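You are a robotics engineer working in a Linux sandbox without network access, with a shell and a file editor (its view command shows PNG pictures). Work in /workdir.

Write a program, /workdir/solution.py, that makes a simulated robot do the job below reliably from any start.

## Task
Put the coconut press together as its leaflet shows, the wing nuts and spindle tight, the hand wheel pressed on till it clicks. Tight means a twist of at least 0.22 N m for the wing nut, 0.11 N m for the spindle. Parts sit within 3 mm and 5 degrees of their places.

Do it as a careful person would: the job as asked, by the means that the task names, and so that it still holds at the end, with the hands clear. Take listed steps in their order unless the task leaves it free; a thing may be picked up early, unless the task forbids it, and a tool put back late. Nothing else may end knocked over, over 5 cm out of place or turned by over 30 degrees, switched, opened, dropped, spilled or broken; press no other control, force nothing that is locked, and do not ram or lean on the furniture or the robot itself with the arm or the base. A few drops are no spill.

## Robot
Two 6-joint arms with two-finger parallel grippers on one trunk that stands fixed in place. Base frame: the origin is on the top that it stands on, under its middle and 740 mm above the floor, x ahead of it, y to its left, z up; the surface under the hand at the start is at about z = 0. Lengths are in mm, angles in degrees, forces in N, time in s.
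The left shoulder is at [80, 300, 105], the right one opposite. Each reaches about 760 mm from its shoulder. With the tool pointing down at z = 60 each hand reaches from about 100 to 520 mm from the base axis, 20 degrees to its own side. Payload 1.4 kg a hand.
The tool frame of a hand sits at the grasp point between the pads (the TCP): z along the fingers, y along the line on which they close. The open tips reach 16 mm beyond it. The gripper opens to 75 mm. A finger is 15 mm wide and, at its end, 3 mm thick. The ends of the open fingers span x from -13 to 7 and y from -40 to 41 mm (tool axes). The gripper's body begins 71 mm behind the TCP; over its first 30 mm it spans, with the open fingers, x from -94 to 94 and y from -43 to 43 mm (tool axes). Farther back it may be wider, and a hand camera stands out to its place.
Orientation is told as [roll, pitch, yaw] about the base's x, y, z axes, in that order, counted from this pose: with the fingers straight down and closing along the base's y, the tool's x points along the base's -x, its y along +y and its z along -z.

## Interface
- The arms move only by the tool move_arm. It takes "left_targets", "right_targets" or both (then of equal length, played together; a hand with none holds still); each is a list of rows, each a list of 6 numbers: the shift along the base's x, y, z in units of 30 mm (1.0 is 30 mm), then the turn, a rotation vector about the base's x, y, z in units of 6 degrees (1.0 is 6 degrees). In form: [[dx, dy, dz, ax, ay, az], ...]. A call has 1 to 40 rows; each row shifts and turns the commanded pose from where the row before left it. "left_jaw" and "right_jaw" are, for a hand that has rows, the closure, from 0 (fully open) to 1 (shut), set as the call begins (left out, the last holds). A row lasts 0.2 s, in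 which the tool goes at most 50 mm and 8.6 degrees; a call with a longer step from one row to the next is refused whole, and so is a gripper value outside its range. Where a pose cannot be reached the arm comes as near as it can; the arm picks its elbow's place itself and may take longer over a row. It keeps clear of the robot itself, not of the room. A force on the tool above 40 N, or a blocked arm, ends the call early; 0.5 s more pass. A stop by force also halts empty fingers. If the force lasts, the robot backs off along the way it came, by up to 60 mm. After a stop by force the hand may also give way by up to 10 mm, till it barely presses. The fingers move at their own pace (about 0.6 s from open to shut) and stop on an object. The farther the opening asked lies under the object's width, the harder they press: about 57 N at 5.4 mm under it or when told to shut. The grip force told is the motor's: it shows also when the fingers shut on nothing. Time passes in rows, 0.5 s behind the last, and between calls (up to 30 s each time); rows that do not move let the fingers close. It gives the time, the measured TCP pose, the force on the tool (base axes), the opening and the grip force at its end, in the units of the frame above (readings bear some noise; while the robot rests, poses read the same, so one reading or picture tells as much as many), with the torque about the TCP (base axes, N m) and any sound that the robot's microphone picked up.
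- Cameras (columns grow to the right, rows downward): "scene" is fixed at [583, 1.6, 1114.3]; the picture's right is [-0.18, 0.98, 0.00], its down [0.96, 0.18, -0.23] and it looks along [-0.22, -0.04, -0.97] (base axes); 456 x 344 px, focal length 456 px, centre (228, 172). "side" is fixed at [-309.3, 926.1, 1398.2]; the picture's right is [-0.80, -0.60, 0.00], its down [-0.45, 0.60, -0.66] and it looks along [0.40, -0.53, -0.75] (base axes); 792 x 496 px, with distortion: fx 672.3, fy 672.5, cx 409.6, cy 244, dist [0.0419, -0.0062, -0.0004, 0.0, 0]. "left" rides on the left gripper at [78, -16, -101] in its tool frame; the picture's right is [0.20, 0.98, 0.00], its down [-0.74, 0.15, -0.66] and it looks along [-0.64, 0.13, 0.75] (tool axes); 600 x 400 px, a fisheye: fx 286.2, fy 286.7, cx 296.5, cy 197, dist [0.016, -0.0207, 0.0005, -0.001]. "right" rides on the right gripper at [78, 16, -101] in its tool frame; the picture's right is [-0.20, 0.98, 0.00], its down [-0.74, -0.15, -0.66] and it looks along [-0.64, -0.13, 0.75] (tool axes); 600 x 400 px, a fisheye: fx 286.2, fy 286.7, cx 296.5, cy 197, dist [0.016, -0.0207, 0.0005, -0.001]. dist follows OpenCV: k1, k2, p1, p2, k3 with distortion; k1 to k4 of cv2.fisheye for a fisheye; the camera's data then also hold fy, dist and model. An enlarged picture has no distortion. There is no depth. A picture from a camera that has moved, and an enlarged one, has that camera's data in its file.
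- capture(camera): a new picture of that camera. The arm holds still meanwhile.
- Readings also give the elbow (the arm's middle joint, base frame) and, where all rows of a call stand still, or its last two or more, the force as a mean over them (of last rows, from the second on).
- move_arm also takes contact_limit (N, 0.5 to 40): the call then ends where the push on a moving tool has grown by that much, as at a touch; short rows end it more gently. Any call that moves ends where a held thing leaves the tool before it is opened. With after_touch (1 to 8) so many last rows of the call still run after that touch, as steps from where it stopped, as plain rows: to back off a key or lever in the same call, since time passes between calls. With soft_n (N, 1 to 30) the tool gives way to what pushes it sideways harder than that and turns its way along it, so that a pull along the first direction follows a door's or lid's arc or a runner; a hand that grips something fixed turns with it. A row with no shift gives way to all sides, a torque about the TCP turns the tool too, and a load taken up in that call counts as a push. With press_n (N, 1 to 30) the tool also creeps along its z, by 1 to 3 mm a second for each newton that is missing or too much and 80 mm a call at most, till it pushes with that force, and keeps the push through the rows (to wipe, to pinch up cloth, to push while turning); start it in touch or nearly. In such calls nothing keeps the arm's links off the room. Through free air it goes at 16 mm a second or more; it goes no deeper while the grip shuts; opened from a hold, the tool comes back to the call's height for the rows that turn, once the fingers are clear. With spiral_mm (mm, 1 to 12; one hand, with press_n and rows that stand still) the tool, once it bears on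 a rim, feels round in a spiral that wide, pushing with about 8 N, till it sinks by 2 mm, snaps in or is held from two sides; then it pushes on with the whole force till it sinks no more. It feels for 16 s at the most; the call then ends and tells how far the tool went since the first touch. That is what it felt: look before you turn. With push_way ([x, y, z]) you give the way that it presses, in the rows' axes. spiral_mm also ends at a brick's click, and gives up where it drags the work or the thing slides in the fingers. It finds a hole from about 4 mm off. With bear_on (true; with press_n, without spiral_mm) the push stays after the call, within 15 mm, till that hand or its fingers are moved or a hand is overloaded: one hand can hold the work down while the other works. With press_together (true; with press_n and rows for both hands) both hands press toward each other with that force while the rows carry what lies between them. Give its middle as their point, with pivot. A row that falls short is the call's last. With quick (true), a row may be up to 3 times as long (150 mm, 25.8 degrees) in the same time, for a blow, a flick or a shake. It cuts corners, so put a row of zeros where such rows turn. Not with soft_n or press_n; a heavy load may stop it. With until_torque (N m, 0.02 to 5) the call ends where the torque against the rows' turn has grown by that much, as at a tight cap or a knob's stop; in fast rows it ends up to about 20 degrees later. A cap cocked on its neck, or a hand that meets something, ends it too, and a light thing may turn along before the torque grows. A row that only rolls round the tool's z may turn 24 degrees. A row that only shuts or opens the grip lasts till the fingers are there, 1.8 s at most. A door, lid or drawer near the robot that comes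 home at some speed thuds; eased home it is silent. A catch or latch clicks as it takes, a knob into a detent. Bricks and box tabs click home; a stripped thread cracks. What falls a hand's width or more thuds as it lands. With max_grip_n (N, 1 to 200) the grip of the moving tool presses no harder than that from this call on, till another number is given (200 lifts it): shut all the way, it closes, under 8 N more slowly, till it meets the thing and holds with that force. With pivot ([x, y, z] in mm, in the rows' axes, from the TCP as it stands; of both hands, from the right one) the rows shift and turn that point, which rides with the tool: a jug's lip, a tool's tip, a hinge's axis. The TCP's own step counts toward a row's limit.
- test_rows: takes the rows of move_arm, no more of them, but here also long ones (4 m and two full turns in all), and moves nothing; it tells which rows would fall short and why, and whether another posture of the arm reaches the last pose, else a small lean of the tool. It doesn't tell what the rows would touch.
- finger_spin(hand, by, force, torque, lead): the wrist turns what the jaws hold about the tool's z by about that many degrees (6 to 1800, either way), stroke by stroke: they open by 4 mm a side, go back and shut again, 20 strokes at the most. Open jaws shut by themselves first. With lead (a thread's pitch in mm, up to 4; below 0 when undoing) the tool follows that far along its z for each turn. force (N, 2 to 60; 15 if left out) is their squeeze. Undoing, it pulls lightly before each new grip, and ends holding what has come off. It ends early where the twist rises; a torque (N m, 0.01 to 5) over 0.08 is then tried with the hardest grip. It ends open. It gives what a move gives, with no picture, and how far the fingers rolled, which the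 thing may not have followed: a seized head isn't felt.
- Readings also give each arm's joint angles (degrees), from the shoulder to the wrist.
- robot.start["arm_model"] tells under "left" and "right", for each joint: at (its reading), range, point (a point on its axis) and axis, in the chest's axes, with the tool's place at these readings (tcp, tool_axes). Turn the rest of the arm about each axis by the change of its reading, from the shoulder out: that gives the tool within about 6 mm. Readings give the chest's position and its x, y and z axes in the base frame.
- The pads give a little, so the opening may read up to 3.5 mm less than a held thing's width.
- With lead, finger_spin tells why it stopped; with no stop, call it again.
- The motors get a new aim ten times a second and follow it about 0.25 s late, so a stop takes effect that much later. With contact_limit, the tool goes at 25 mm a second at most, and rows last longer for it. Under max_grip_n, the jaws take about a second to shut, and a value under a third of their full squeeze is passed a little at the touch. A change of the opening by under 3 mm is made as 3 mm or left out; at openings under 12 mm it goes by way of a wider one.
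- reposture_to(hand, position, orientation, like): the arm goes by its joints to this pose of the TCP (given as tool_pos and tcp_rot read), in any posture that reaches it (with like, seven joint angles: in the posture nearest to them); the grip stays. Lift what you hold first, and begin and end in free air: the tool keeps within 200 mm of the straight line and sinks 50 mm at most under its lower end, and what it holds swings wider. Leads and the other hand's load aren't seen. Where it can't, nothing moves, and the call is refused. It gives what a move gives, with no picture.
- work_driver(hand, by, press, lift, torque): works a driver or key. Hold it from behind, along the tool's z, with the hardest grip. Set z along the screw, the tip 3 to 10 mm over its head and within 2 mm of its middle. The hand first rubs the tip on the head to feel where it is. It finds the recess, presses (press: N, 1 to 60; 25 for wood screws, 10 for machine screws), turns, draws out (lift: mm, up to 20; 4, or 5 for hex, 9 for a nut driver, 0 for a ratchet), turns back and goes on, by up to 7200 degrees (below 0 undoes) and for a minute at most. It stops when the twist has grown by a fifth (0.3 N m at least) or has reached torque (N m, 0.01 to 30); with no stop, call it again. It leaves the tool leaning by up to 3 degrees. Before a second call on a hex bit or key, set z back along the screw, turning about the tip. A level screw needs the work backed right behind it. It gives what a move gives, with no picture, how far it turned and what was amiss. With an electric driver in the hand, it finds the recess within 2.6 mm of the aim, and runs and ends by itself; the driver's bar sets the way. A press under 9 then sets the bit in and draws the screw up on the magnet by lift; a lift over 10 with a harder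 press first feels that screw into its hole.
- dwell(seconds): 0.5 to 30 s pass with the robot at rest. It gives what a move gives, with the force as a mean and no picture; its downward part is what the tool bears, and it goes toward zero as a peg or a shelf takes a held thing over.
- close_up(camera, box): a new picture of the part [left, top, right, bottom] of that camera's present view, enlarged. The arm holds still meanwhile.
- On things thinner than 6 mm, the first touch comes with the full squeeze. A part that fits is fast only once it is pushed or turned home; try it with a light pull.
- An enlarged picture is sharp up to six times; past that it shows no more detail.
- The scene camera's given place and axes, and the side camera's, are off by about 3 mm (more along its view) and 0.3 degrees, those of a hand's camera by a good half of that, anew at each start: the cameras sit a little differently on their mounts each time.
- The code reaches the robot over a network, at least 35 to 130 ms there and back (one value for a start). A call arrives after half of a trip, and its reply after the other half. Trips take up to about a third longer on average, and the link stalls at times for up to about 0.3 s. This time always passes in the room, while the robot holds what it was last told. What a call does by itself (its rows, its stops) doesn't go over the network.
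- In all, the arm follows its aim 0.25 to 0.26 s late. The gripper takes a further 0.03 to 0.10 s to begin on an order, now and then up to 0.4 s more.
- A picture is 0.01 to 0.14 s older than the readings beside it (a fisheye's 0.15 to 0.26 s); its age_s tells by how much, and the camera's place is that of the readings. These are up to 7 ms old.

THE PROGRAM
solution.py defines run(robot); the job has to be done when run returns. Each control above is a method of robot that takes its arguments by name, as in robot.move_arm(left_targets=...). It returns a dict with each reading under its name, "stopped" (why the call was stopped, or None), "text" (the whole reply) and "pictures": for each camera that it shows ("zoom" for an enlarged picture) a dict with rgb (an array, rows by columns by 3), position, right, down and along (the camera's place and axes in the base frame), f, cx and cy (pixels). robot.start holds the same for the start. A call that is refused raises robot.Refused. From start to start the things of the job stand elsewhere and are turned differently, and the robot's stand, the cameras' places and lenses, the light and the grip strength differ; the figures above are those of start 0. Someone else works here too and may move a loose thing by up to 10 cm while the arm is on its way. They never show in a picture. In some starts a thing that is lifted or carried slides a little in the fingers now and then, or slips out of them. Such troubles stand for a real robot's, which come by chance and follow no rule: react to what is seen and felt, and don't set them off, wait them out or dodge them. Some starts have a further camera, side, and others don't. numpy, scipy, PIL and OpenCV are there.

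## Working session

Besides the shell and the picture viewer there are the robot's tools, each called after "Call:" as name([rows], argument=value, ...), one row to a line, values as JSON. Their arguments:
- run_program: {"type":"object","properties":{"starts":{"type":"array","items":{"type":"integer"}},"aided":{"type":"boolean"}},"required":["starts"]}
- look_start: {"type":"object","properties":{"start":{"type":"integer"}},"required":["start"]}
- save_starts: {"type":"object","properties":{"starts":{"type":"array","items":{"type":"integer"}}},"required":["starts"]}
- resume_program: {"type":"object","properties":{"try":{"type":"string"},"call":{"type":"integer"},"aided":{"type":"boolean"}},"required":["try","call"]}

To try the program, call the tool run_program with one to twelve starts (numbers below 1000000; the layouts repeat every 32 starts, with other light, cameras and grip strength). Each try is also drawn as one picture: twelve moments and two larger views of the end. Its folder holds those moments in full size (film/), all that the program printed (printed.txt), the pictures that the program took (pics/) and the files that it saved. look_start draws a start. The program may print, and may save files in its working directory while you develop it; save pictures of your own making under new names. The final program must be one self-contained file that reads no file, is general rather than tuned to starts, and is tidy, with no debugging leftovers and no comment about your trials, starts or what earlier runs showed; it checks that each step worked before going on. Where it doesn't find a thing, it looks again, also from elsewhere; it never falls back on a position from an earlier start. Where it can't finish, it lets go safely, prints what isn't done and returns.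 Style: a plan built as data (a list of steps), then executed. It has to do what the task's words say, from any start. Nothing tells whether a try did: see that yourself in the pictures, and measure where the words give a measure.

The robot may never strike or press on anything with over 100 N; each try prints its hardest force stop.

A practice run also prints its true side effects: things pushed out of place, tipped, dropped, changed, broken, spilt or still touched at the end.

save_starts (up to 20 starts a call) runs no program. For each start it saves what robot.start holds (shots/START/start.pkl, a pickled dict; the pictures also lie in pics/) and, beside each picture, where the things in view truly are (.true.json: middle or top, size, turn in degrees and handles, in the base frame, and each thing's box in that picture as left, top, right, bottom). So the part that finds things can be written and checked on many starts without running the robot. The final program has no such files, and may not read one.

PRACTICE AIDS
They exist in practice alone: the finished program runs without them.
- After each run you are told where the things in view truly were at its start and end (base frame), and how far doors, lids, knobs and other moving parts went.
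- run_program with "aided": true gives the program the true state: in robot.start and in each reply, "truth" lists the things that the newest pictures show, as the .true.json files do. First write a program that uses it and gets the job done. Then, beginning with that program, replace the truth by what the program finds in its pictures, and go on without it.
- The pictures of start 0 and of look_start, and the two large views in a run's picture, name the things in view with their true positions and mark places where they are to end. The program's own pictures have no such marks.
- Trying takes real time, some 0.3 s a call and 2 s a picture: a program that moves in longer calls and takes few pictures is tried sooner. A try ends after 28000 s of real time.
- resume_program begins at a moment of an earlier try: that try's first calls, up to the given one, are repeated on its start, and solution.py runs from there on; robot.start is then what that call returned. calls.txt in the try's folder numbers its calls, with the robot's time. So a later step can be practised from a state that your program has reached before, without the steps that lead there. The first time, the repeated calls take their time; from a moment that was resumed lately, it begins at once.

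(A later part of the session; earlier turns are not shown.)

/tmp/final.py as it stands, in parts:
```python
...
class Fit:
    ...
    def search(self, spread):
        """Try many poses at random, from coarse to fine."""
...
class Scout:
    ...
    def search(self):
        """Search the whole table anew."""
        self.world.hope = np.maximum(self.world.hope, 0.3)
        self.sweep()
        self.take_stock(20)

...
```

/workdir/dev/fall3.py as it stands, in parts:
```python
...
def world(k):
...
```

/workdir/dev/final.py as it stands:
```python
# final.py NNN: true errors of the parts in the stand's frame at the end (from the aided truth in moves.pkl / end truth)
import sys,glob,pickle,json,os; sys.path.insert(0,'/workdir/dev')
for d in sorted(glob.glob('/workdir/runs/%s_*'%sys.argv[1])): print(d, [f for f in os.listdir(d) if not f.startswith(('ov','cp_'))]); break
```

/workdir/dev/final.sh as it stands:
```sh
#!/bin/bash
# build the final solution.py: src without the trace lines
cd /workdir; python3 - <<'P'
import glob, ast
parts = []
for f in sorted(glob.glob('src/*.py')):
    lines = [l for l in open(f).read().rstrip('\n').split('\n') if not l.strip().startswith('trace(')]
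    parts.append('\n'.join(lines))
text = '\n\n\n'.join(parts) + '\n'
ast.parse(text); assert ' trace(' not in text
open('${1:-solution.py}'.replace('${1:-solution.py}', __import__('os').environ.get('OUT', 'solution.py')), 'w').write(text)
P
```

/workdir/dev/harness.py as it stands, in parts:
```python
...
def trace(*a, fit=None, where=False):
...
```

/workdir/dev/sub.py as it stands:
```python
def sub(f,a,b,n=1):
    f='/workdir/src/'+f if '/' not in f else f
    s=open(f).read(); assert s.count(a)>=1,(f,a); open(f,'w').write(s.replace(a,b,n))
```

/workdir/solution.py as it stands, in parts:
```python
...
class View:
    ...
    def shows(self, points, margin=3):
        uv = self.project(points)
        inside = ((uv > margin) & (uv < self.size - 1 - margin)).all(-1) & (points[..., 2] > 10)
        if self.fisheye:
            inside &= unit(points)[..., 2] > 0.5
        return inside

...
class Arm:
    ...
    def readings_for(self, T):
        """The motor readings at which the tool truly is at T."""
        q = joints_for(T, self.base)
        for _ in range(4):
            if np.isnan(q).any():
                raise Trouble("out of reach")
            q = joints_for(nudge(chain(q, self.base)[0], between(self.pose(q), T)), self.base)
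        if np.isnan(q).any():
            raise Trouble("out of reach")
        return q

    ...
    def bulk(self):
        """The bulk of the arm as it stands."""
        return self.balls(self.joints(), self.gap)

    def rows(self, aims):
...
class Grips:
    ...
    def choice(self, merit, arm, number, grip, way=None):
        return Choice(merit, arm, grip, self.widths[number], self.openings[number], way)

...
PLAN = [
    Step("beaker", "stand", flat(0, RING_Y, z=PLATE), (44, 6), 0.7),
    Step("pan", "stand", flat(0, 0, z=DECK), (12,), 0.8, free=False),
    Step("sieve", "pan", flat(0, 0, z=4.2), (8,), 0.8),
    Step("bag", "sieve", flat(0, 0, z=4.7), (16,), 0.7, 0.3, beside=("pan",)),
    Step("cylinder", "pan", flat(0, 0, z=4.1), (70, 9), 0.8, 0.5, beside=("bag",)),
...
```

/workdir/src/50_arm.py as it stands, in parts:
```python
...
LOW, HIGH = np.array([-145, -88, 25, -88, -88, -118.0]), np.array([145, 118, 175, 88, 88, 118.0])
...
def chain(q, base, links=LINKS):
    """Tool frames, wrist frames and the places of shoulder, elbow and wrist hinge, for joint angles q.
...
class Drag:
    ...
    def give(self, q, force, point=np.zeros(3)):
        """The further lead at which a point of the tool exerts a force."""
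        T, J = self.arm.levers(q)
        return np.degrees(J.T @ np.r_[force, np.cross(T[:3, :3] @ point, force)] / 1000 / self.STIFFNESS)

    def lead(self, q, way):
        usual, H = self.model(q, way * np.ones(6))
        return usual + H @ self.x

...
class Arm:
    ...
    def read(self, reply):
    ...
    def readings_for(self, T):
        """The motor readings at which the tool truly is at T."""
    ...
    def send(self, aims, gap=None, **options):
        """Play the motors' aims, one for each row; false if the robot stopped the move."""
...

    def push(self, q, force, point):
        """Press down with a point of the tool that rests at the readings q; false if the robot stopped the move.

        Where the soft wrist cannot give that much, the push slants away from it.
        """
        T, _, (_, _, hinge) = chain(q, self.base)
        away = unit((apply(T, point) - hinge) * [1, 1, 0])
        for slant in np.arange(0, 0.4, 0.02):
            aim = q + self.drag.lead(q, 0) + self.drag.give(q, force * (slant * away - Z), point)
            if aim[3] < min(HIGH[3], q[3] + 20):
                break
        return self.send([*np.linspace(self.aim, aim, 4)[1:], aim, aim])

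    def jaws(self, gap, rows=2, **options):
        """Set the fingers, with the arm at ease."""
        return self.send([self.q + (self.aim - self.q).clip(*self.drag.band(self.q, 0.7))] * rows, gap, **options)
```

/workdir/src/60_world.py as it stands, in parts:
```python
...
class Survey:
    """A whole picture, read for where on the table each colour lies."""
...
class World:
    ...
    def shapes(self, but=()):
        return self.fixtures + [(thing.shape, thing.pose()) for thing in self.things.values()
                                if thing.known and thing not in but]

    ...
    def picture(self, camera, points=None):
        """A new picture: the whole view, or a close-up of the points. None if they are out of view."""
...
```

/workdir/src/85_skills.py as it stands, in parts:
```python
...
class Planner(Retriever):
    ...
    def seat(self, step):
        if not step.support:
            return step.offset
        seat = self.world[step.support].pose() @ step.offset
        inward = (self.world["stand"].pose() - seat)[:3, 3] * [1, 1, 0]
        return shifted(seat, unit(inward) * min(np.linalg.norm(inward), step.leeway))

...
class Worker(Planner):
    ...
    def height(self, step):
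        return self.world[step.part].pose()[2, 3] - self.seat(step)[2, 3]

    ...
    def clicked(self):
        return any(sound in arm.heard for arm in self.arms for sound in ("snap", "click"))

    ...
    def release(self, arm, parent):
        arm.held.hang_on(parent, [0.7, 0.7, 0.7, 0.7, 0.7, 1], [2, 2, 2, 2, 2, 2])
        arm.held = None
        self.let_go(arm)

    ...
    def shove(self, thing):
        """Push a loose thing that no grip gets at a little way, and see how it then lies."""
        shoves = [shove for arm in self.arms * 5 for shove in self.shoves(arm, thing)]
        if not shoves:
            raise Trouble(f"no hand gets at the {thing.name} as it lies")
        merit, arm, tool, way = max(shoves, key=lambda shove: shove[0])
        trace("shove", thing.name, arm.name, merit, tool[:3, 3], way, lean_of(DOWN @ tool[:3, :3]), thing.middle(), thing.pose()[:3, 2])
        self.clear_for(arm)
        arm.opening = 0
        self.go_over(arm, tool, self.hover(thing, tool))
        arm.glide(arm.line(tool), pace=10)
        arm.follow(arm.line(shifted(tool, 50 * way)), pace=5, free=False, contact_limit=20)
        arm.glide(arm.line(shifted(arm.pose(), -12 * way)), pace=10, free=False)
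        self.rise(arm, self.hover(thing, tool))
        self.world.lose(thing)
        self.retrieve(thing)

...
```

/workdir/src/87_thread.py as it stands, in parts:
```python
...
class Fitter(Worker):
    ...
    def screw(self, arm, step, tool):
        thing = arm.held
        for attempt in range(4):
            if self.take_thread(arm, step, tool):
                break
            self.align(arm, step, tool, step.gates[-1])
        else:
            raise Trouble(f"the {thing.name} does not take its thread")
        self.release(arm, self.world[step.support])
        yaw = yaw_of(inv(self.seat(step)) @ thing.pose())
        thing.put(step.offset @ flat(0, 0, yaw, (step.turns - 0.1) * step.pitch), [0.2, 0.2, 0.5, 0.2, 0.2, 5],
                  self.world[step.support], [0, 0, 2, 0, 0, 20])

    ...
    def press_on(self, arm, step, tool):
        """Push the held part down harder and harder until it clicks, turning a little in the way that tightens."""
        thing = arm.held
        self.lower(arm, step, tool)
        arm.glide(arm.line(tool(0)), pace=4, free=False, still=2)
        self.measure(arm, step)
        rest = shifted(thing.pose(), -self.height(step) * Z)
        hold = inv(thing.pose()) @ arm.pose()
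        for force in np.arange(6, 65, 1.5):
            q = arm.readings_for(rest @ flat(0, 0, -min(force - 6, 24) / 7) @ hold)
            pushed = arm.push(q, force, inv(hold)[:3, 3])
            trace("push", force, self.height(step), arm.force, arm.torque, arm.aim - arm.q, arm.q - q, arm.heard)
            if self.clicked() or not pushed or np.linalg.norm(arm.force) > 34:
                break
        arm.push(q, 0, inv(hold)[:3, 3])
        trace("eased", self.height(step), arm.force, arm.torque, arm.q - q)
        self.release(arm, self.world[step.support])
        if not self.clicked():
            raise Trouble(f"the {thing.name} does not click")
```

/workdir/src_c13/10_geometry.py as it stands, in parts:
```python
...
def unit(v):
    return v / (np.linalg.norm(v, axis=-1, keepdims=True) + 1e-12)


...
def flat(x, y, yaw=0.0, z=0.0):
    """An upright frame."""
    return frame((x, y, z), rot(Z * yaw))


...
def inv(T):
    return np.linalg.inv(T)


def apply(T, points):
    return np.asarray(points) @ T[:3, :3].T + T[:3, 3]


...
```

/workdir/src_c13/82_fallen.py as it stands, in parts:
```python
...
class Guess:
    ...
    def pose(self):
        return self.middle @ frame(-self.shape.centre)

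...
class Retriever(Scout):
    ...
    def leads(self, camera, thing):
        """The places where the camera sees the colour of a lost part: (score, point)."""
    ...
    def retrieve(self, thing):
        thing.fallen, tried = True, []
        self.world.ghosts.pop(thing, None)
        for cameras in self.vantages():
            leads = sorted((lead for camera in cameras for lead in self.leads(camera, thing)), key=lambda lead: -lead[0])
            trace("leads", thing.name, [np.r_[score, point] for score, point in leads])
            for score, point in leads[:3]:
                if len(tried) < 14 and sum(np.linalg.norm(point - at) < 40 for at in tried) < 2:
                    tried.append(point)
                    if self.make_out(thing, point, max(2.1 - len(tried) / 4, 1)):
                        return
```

```bash
cd /workdir; cat > /tmp/e3.py <<'E'
exec(open('/workdir/dev/sub.py').read())
s=open('/workdir/src/50_arm.py').read(); a=s.index('    def push(self'); b=s.index('    def jaws(self')
s=s[:a]+'''    def bearing(self, q, force, point):
        """The motors' aim at which a point of the tool that rests at the readings q presses down with a force.

        Where the soft wrist cannot give that much, the push slants away from it.
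        """
        T, _, (_, _, hinge) = chain(q, self.base)
        away = unit((apply(T, point) - hinge) * [1, 1, 0])
        for slant in np.arange(0, 0.4, 0.02):
            aim = q + self.drag.lead(q, 0) + self.drag.give(q, force * (slant * away - Z), point)
            if aim[3] < min(HIGH[3], q[3] + 20):
                break
        return aim

'''+s[b:]
open('/workdir/src/50_arm.py','w').write(s)
s=open('/workdir/src/87_thread.py').read(); a=s.index('        for force in np.arange(6'); b=s.index('        self.release(arm, self.world[step.support])\n        if not self.clicked')
s=s[:a]+'''        for count, peak in enumerate(range(16, 66, 4), 1):
            q = arm.readings_for(rest @ flat(0, 0, -0.9 * min(count, 4)) @ hold)
            forces = np.r_[2, 4, np.linspace(6, peak, 6), np.linspace(peak, 0, 6)]
            pushed = arm.send([arm.bearing(q, force, inv(hold)[:3, 3]) for force in forces])
            trace("push", peak, self.height(step), arm.force, arm.torque, arm.aim - arm.q, arm.q - q, arm.heard)
            if self.clicked() or not pushed:
                break
'''+s[b:]
s=s.replace('"""Push the held part down harder and harder until it clicks, turning a little in the way that tightens."""','"""Push the held part down, harder each time, until it clicks, turning a little in the way that tightens."""')
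open('/workdir/src/87_thread.py','w').write(s)
E
python3 /tmp/e3.py; dev/mk.sh dev/t_plan.py "RESUME=('040_start187','wheel'); Job.ATTEMPTS=3"; tail -22 src/87_thread.py
```

```text
            raise Trouble(f"the {thing.name} does not get tight")
        self.unbar()
        self.world["crossbar"].play[:] = thing.play[:] = 0

    def press_on(self, arm, step, tool):
        """Push the held part down, harder each time, until it clicks, turning a little in the way that tightens."""
        thing = arm.held
        self.lower(arm, step, tool)
        arm.glide(arm.line(tool(0)), pace=4, free=False, still=2)
        self.measure(arm, step)
        rest = shifted(thing.pose(), -self.height(step) * Z)
        hold = inv(thing.pose()) @ arm.pose()
        for count, peak in enumerate(range(16, 66, 4), 1):
            q = arm.readings_for(rest @ flat(0, 0, -0.9 * min(count, 4)) @ hold)
            forces = np.r_[2, 4, np.linspace(6, peak, 6), np.linspace(peak, 0, 6)]
            pushed = arm.send([arm.bearing(q, force, inv(hold)[:3, 3]) for force in forces])
            trace("push", peak, self.height(step), arm.force, arm.torque, arm.aim - arm.q, arm.q - q, arm.heard)
            if self.clicked() or not pushed:
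                break
        self.release(arm, self.world[step.support])
        if not self.clicked():
            raise Trouble(f"the {thing.name} does not click")
```

Call:
resume_program(try="040_start187", call=1123)

```text
start 187: the program ran to its end; ended at 1872 s after 54 calls; force stops 0; side effects: none; picture: runs/042_start187/film.png
truly, at the start (base frame, mm): press stand middle [413.0, -36.0, 91.0], turned -90.0 degrees; drip pan middle [317.0, 171.0, 10.0], turned -90.0 degrees; sieve disc middle [227.0, 320.0, 11.0], turned 157.0 degrees; pulp bag middle [385.0, 296.0, 33.0], turned -92.0 degrees; press cylinder middle [562.0, 283.0, 44.0], turned 15.0 degrees; piston middle [166.0, -130.0, 23.0], turned 14.0 degrees; crossbar middle [594.0, -368.0, 11.0], turned -4.0 degrees; enamel beaker middle [427.0, -237.0, 19.0], turned -168.0 degrees; wing nut middle [396.0, -412.0, 12.0], turned 99.0 degrees; wing nut middle [436.0, -332.0, 12.0], turned 124.0 degrees; spindle middle [199.0, -461.0, 12.0], turned -109.0 degrees; hand wheel middle [191.0, -250.0, 13.0], turned 38.0 degrees; spindle block middle [310.0, -360.0, 14.0], turned 90.0 degrees; cross divider middle [340.0, 466.0, 35.0], turned 0.0 degrees; locking peg middle [510.0, 475.0, 46.0], turned 90.0 degrees; end wall middle [340.0, 508.0, 35.0], turned 0.0 degrees
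truly, at the end (base frame, mm): press stand middle [413.0, -36.0, 91.0], turned -90.0 degrees; drip pan middle [423.0, -36.0, 62.0], turned -90.0 degrees; press cylinder middle [439.0, -37.0, 100.0], turned 38.0 degrees; piston middle [439.0, -36.0, 130.0], turned 44.0 degrees; crossbar middle [439.0, -36.0, 167.0], turned 89.0 degrees; enamel beaker middle [336.0, -35.0, 27.0], turned 73.0 degrees; wing nut middle [440.0, 54.0, 180.0], turned -136.0 degrees; wing nut middle [439.0, -126.0, 180.0], turned -151.0 degrees; spindle middle [439.0, -36.0, 194.0], turned -135.0 degrees; hand wheel middle [439.0, -36.0, 233.0], turned 92.0 degrees; cross divider middle [340.0, 550.0, 35.0], turned 0.0 degrees; end wall middle [340.0, 508.0, 35.0], turned 0.0 degrees; cross divider middle [340.0, 466.0, 35.0], turned 0.0 degrees; cross divider middle [340.0, 592.0, 35.0], turned 0.0 degrees; end wall middle [340.0, 634.0, 35.0], turned 0.0 degrees; short slat holder middle [340.0, 550.0, 19.0], turned -90.0 degrees
{'move_arm': (26, 87), 'capture': (2, 2), 'close_up': (25, 24), 'test_rows': (1, 0)} real 118 cpu 5 sim 1871.9
```

```bash
cd /workdir; grep -E "choose|gate| push |stopped|SOUND" runs/042_start187/trace.txt | cut -c1-190
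```

```text
1123 1796 choose wheel spindle left 2.13 48.50 50.00 [432.21 -36.21 219.24]
1161 1837 gate 11 3.87 [8.10 -7.20 5.60] [-0.75 0.44]
1167 1843 push 16 1.84 [6.30 -4.50 6.40] [0.10 0.13 0.07] [0.35 -0.66 0.33 -0.93 0.93 0.74] [-0.33 0.13 -0.51 0.52 -0.90 -0.44] 
1168 1847 push 20 1.79 [0.20 -1.10 1.00] [0.13 0.09 0.08] [0.47 -0.49 0.14 -0.66 1.54 0.99] [-0.45 -0.04 -0.32 0.25 -1.51 -0.69] 
1169 1851 push 24 2.41 [-4.20 2.90 -4.00] [0.09 0.11 0.11] [0.51 -0.42 0.16 -0.74 1.54 0.71] [-0.49 -0.12 -0.34 0.33 -1.50 -0.41] 
1170 1855 SOUND heard snap
1170 1855 push 28 0.47 [0.80 -1.50 2.20] [0.16 0.21 0.15] [0.43 -0.76 0.46 -0.96 1.38 1.10] [-0.41 0.23 -0.64 0.56 -1.34 -0.80] snap
```

```bash
cd /workdir; cat > dev/lint.py <<'E'
import ast,sys,builtins,re
src=open(sys.argv[1]).read(); tree=ast.parse(src)
loads={n.id for n in ast.walk(tree) if isinstance(n,ast.Name) and isinstance(n.ctx,ast.Load)}
attrs={n.attr for n in ast.walk(tree) if isinstance(n,ast.Attribute) and isinstance(n.ctx,ast.Load)}
strs={n.value for n in ast.walk(tree) if isinstance(n,ast.Constant) and isinstance(n.value,str)}
top=set(dir(builtins))
for n in tree.body:
    if isinstance(n,(ast.FunctionDef,ast.ClassDef)): names=[n.name]
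    elif isinstance(n,(ast.Import,ast.ImportFrom)): names=[a.asname or a.name for a in n.names]
    else: names=[x.id for x in ast.walk(n) if isinstance(x,ast.Name) and isinstance(x.ctx,ast.Store)]
    top|=set(names)
    for x in names:
        if x not in loads and x!='run': print('unused top',x)
for c in ast.walk(tree):
    if isinstance(c,ast.ClassDef):
        for f in c.body:
            if isinstance(f,ast.FunctionDef) and not f.name.startswith('__') and f.name not in attrs|strs: print('unused method',c.name,f.name)
    if isinstance(c,ast.Attribute) and isinstance(c.ctx,ast.Store) and c.attr not in attrs: print('unused attr',c.attr,c.lineno)
def funcs(body):
    for n in body:
        if isinstance(n,ast.FunctionDef): yield n
        if isinstance(n,ast.ClassDef): yield from funcs(n.body)
for f in funcs(tree.body):
    st={n.id for n in ast.walk(f) if isinstance(n,ast.Name) and isinstance(n.ctx,ast.Store)}|{a.arg for a in ast.walk(f) if isinstance(a,ast.arg)}|{h.name for h in ast.walk(f) if isinstance(h,(ast.ExceptHandler,ast.FunctionDef))}
    ld={n.id for n in ast.walk(f) if isinstance(n,ast.Name) and isinstance(n.ctx,ast.Load)}
    for x in st-ld-{'_','self',f.name,None}: print('unused local',f.name,x,f.lineno)
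    for x in ld-st-top: print('UNDEFINED',f.name,x)
for i,l in enumerate(src.split('\n'),1):
    if len(l)>121: print('long',i,len(l))
    if re.search(r'\b(trial|debug|TODO|start \d|truth|trace)\b',l): print('word',i,l)
print(len(src.split('\n')),'lines')
E
OUT=/tmp/final.py dev/final.sh; python3 dev/lint.py /tmp/final.py; head -14 /tmp/final.py; grep -n "print(" /tmp/final.py; grep -n "#" /tmp/final.py | grep -v "# ----" | cut -c1-150
```

```text
unused local retrieve score 2067
unused local shove merit 2430
unused local screw attempt 2584
word 30     return v / (sine + 1e-15) * np.degrees(np.arctan2(sine, (np.trace(R[:3, :3]) - 1) / 2))
long 1344 122
long 1359 123
long 1370 122
long 1972 122
long 2322 122
2764 lines
import collections
import copy
import functools
import itertools

import cv2
import numpy as np
from scipy import ndimage
from scipy.sparse.csgraph import dijkstra
from scipy.spatial import ConvexHull


# ---------------------------------------------------------------- geometry (mm, degrees)

2704:            print(f"{subject}: {trouble}")
2763:    print("Not done: " + ", ".join(step.part for step in left) if left else "The press is put together.")
352:        self.period = 360 if any(rest) else 360 / fold if fold else 0       # the turn after which it looks the same
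384:                    fold=12, doubt=120),                    # it faces the robot, so few turns need trying
410:# The middle and the spread of: red over blue, green over both and brightness (as logarithms,
411:# against the table top), and the amount of fine detail.
426:GLOSSY = ("pale", "cream")                  # these may glare white
585:        self.share = 0.0                            # how much of the first shape is in sight
755:        self.sure = False                           # whether a hand's camera has seen it where it is
756:        self.fallen = False                         # whether it may lie anyhow
757:        self.last = None                            # where it was lost
758:        self.play = np.zeros(6)                     # how far it may shift unnoticed
803:                   (-50, -94, 9, 20), (-63, -96, 9, 24)])          # z, x from, x to, thickness
931:        if surprise > 45 and np.linalg.norm(self.arm.force) < 10:      # the robot has bent the path round itself
944:    ERRORS = np.r_[1, 1.5, 1.5, 2.5, 2.5, 2.5,                 # zero points of the joints
945:                   0.02, 0.08, 0.08, 0.4, 0.4, 0.2,            # sag per N m
946:                   0.06, 0.03, 0.03, 0.05, 0.06, 0.06,         # backlash
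947:                   4, 3, 2, 0.3, 0.5, 0.01,                    # place of the base
948:                   1.2, 1.2, 0.8]                              # link lengths
951:    JERK = np.array([0.07, 0.2, 0.25, 0.15, 0.13, 0.13])       # scatter of a small step
962:        self.barred = []                                               # tool poses that did not work
1289:        self.hope = np.ones(AREA.shape[:2])         # where a missing thing may be
1290:        self.odd = np.zeros(AREA.shape[:2], bool)   # where something unknown was seen
1291:        self.vain = collections.defaultdict(list)   # where each camera has looked for each thing in vain
1472:            if fit.match < 0.62 or fit.count < 60:              # too little to go by for a jump
1553:    OWN = 10                                # the robot keeps its hands at least this far from the arms' feet
1666:PAD = np.array([-1.0, 0, 9])                # the point between the pads that a part is held at
1767:    PARKINGS = ((45, 0), (0, 40), (70, 15), (20, -12))         # turns of the left and the right arm
2061:            if self.world["leaflet"].known:                 # a falling part may have pushed it
```

```bash
cd /workdir; for n in 1344 1359 1370 1972 2322; do sed -n ${n}p /tmp/final.py; done; awk 'length>120' /tmp/final.py | wc -l; awk 'length==121' /tmp/final.py
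```

```text
        return Survey(self.picture(camera), camera.pose(), self.shapes(but), np.vstack([arm.bulk() for arm in self.arms]))
        angles = np.add.outer(np.arange(0, period, 90), np.arange(-12, 13, 3)) if large else np.arange(0, period or 1, 7.5)
        fit, place = max(found, key=lambda entry: entry[0].match * entry[0].count / (entry[0].count + 40), default=(0, 0))
        edges = sum(fit.count * (fit.match - 0.45) * np.linalg.norm(fit.pose[:3, 3]) / fit.view.f[0] for fit in self.fits)
            points = np.vstack([apply(T, thing.shape.corners * [1.25, 1.25, 1]) for T in (thing.pose(), self.seat(step))])
7
            leads = sorted((lead for camera in cameras for lead in self.leads(camera, thing)), key=lambda lead: -lead[0])
                yield (merit[i, k], grips.choice(1, giver, g, give), grips.choice(1, taker, rows[few[k]], takes[few[k]]),
```

```bash
cd /workdir; cat > /tmp/e4.py <<'E'
exec(open('/workdir/dev/sub.py').read())
sub('60_world.py','''        return Survey(self.picture(camera), camera.pose(), self.shapes(but), np.vstack([arm.bulk() for arm in self.arms]))''',
'''        balls = np.vstack([arm.bulk() for arm in self.arms])
        return Survey(self.picture(camera), camera.pose(), self.shapes(but), balls)''')
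sub('60_world.py','''        angles = np.add.outer(np.arange(0, period, 90), np.arange(-12, 13, 3)) if large else np.arange(0, period or 1, 7.5)
        poses = [back @ flat(x, y, yaw + angle) @ rest for angle in angles.ravel()]''',
'''        angles = np.c_[0:period:90] + np.arange(-12, 13, 3) if large else np.arange(0, period or 1, 7.5)
        poses = [back @ flat(x, y, yaw + angle) @ rest for angle in angles.ravel()]''')
sub('60_world.py','''        fit, place = max(found, key=lambda entry: entry[0].match * entry[0].count / (entry[0].count + 40), default=(0, 0))''',
'''        fit, place = max(found, key=lambda entry: entry[0].match * entry[0].count / (entry[0].count + 40),
                         default=(0, 0))''')
sub('82_fallen.py','''        edges = sum(fit.count * (fit.match - 0.45) * np.linalg.norm(fit.pose[:3, 3]) / fit.view.f[0] for fit in self.fits)''',
'''        edges = sum(fit.count * (fit.match - 0.45) * np.linalg.norm(fit.pose[:3, 3]) / fit.view.f[0]
                    for fit in self.fits)''')
sub('85_skills.py','''            points = np.vstack([apply(T, thing.shape.corners * [1.25, 1.25, 1]) for T in (thing.pose(), self.seat(step))])''',
'''            corners = thing.shape.corners * [1.25, 1.25, 1]
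            points = np.vstack([apply(T, corners) for T in (thing.pose(), self.seat(step))])''')
sub('82_fallen.py','''            leads = sorted((lead for camera in cameras for lead in self.leads(camera, thing)), key=lambda lead: -lead[0])
''','''            leads = [lead for camera in cameras for lead in self.leads(camera, thing)]
''')
sub('82_fallen.py','''            for score, point in leads[:3]:''','''            for _, point in sorted(leads, key=lambda lead: -lead[0])[:3]:''')
sub('85_skills.py','''                yield (merit[i, k], grips.choice(1, giver, g, give), grips.choice(1, taker, rows[few[k]], takes[few[k]]),
                       airy[i] @ inv(give))''','''                yield (merit[i, k], grips.choice(1, giver, g, give),
                       grips.choice(1, taker, rows[few[k]], takes[few[k]]), airy[i] @ inv(give))''')
sub('85_skills.py','merit, arm, tool, way = max(shoves','_, arm, tool, way = max(shoves')
sub('85_skills.py','trace("shove", thing.name, arm.name, merit, ','trace("shove", thing.name, arm.name, ')
sub('87_thread.py','for attempt in range(4):','for _ in range(4):')
s=open('/workdir/src/00_head.py').read()
open('/workdir/src/00_head.py','w').write('''"""Put the coconut press together as its leaflet shows.

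The job is the list PLAN at the end of this file. The parts are found by their colours and measured by
fitting their edges to the cameras' pictures; the same fits teach a Kalman filter the errors of the arms and
the cameras. For each step a hand and a grip are chosen that reach both the part and its seat. The part is
lined up by sight, put in, turned tight or pressed on, and checked. After trouble the step is tried again.
"""
'''+s)
E
python3 /tmp/e4.py; python3 -c "
import numpy as np
for period in (360.0,180.0,30.0): print(np.array_equal(np.c_[0:period:90]+np.arange(-12,13,3), np.add.outer(np.arange(0, period, 90), np.arange(-12, 13, 3))))"; dev/final.sh; python3 dev/lint.py solution.py; sed -n '/^PLAN/,$p' solution.py | sed -n '15,200p'; cp solution.py /workdir/dev/final_v1.py
```

```text
True
True
True
word 37     return v / (sine + 1e-15) * np.degrees(np.arctan2(sine, (np.trace(R[:3, :3]) - 1) / 2))
2775 lines

class Job(Fitter):
    ATTEMPTS = 10

    def trouble_with(self, subject, action, *arguments):
        """Do something; gives the trouble that came of it, or None."""
        try:
            action(*arguments)
        except (Trouble, self.world.robot.Refused, ValueError, IndexError, RuntimeError, cv2.error) as trouble:
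            print(f"{subject}: {trouble}")
            return trouble
        return None

    def get_ready(self):
        return any(not self.trouble_with("looking round", self.begin) for _ in range(3))

    def attempt(self, step, again):
        thing = self.world[step.part]
        if again:
            self.recover(step)
        for other in self.world.things.values():
            if other.fallen and not other.known:
                self.retrieve(other)
        self.take_stock()
        if not thing.known and not thing.fallen:
            self.search()
        if not thing.known:
            self.retrieve(thing)
        if not thing.known:
            self.suppose_seated(step)
            raise Gone(f"the {thing.name} is not on the table")
        self.check_turn(thing)
        if not self.seated(step):
            self.take_to_seat(step)
            self.check_turn(thing)
            if not self.seated(step):
                raise Trouble(f"the {thing.name} does not sit right")
        if step.pitch:
            self.tighten(step)

    def do(self, step):
        """Carry out a step, trying again after trouble; true if it is done."""
        for arm in self.arms:
            arm.heard = ""
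        troubles = []
        while len(troubles) < self.ATTEMPTS and sum(isinstance(trouble, Gone) for trouble in troubles) < 2:
            troubles.append(self.trouble_with(step.part, self.attempt, step, bool(troubles)))
            if not troubles[-1]:
                return True
        return False

    def stand_down(self, step):
        """Leave the hands empty and clear of the work."""
        for arm in self.arms:
            for _ in range(2):
                if arm.held:
                    self.trouble_with(arm.name + " arm", self.unload, arm, step)
            if not arm.held:
                self.trouble_with(arm.name + " arm", self.let_go, arm)
            self.trouble_with(arm.name + " arm", self.park, arm)


def run(robot):
    job, left = Job(robot), list(PLAN)
    if job.get_ready():
        while left and job.do(left[0]):
            left.pop(0)
    job.stand_down((left or PLAN)[0])
    print("Not done: " + ", ".join(step.part for step in left) if left else "The press is put together.")
```

```bash
cd /workdir && wc -l solution.py && cmp solution.py dev/final_v1.py && python3 dev/lint.py solution.py; df -h /workdir | tail -1; sed -n 1,60p solution.py
```

```text
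2774 solution.py
word 37     return v / (sine + 1e-15) * np.degrees(np.arctan2(sine, (np.trace(R[:3, :3]) - 1) / 2))
2775 lines
/dev/vda        252G   44G   38G  54% /
"""Put the coconut press together as its leaflet shows.

The job is the list PLAN at the end of this file. The parts are found by their colours and measured by
fitting their edges to the cameras' pictures; the same fits teach a Kalman filter the errors of the arms and
the cameras. For each step a hand and a grip are chosen that reach both the part and its seat. The part is
lined up by sight, put in, turned tight or pressed on, and checked. After trouble the step is tried again.
"""
import collections
import copy
import functools
import itertools

import cv2
import numpy as np
from scipy import ndimage
from scipy.sparse.csgraph import dijkstra
from scipy.spatial import ConvexHull


# ---------------------------------------------------------------- geometry (mm, degrees)

X, Y, Z = np.eye(3)


def unit(v):
    return v / (np.linalg.norm(v, axis=-1, keepdims=True) + 1e-12)


def rot(vector):
    """Rotation matrix of a rotation vector in degrees."""
    return cv2.Rodrigues(np.radians(np.asarray(vector, float)))[0]


def rotvec(R):
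    v = np.array([R[2, 1] - R[1, 2], R[0, 2] - R[2, 0], R[1, 0] - R[0, 1]]) / 2
    sine = np.linalg.norm(v)
    return v / (sine + 1e-15) * np.degrees(np.arctan2(sine, (np.trace(R[:3, :3]) - 1) / 2))


def spin(axis, angle):
    """Rotation matrices about axis 0, 1 or 2, for an array of angles."""
    angle = np.radians(angle)
    i, j = (axis + 1) % 3, (axis + 2) % 3
    R = np.zeros(np.shape(angle) + (3, 3))
    R[..., axis, axis] = 1
    R[..., i, i] = R[..., j, j] = np.cos(angle)
    R[..., j, i] = np.sin(angle)
    R[..., i, j] = -R[..., j, i]
    return R


def frame(p=(0, 0, 0), R=np.eye(3)):
    T = np.zeros(np.broadcast_shapes(np.shape(p)[:-1], R.shape[:-2]) + (4, 4))
    T[..., :3, :3], T[..., :3, 3], T[..., 3, 3] = R, p, 1
    return T


def flat(x, y, yaw=0.0, z=0.0):
    """An upright frame."""
    return frame((x, y, z), rot(Z * yaw))
```

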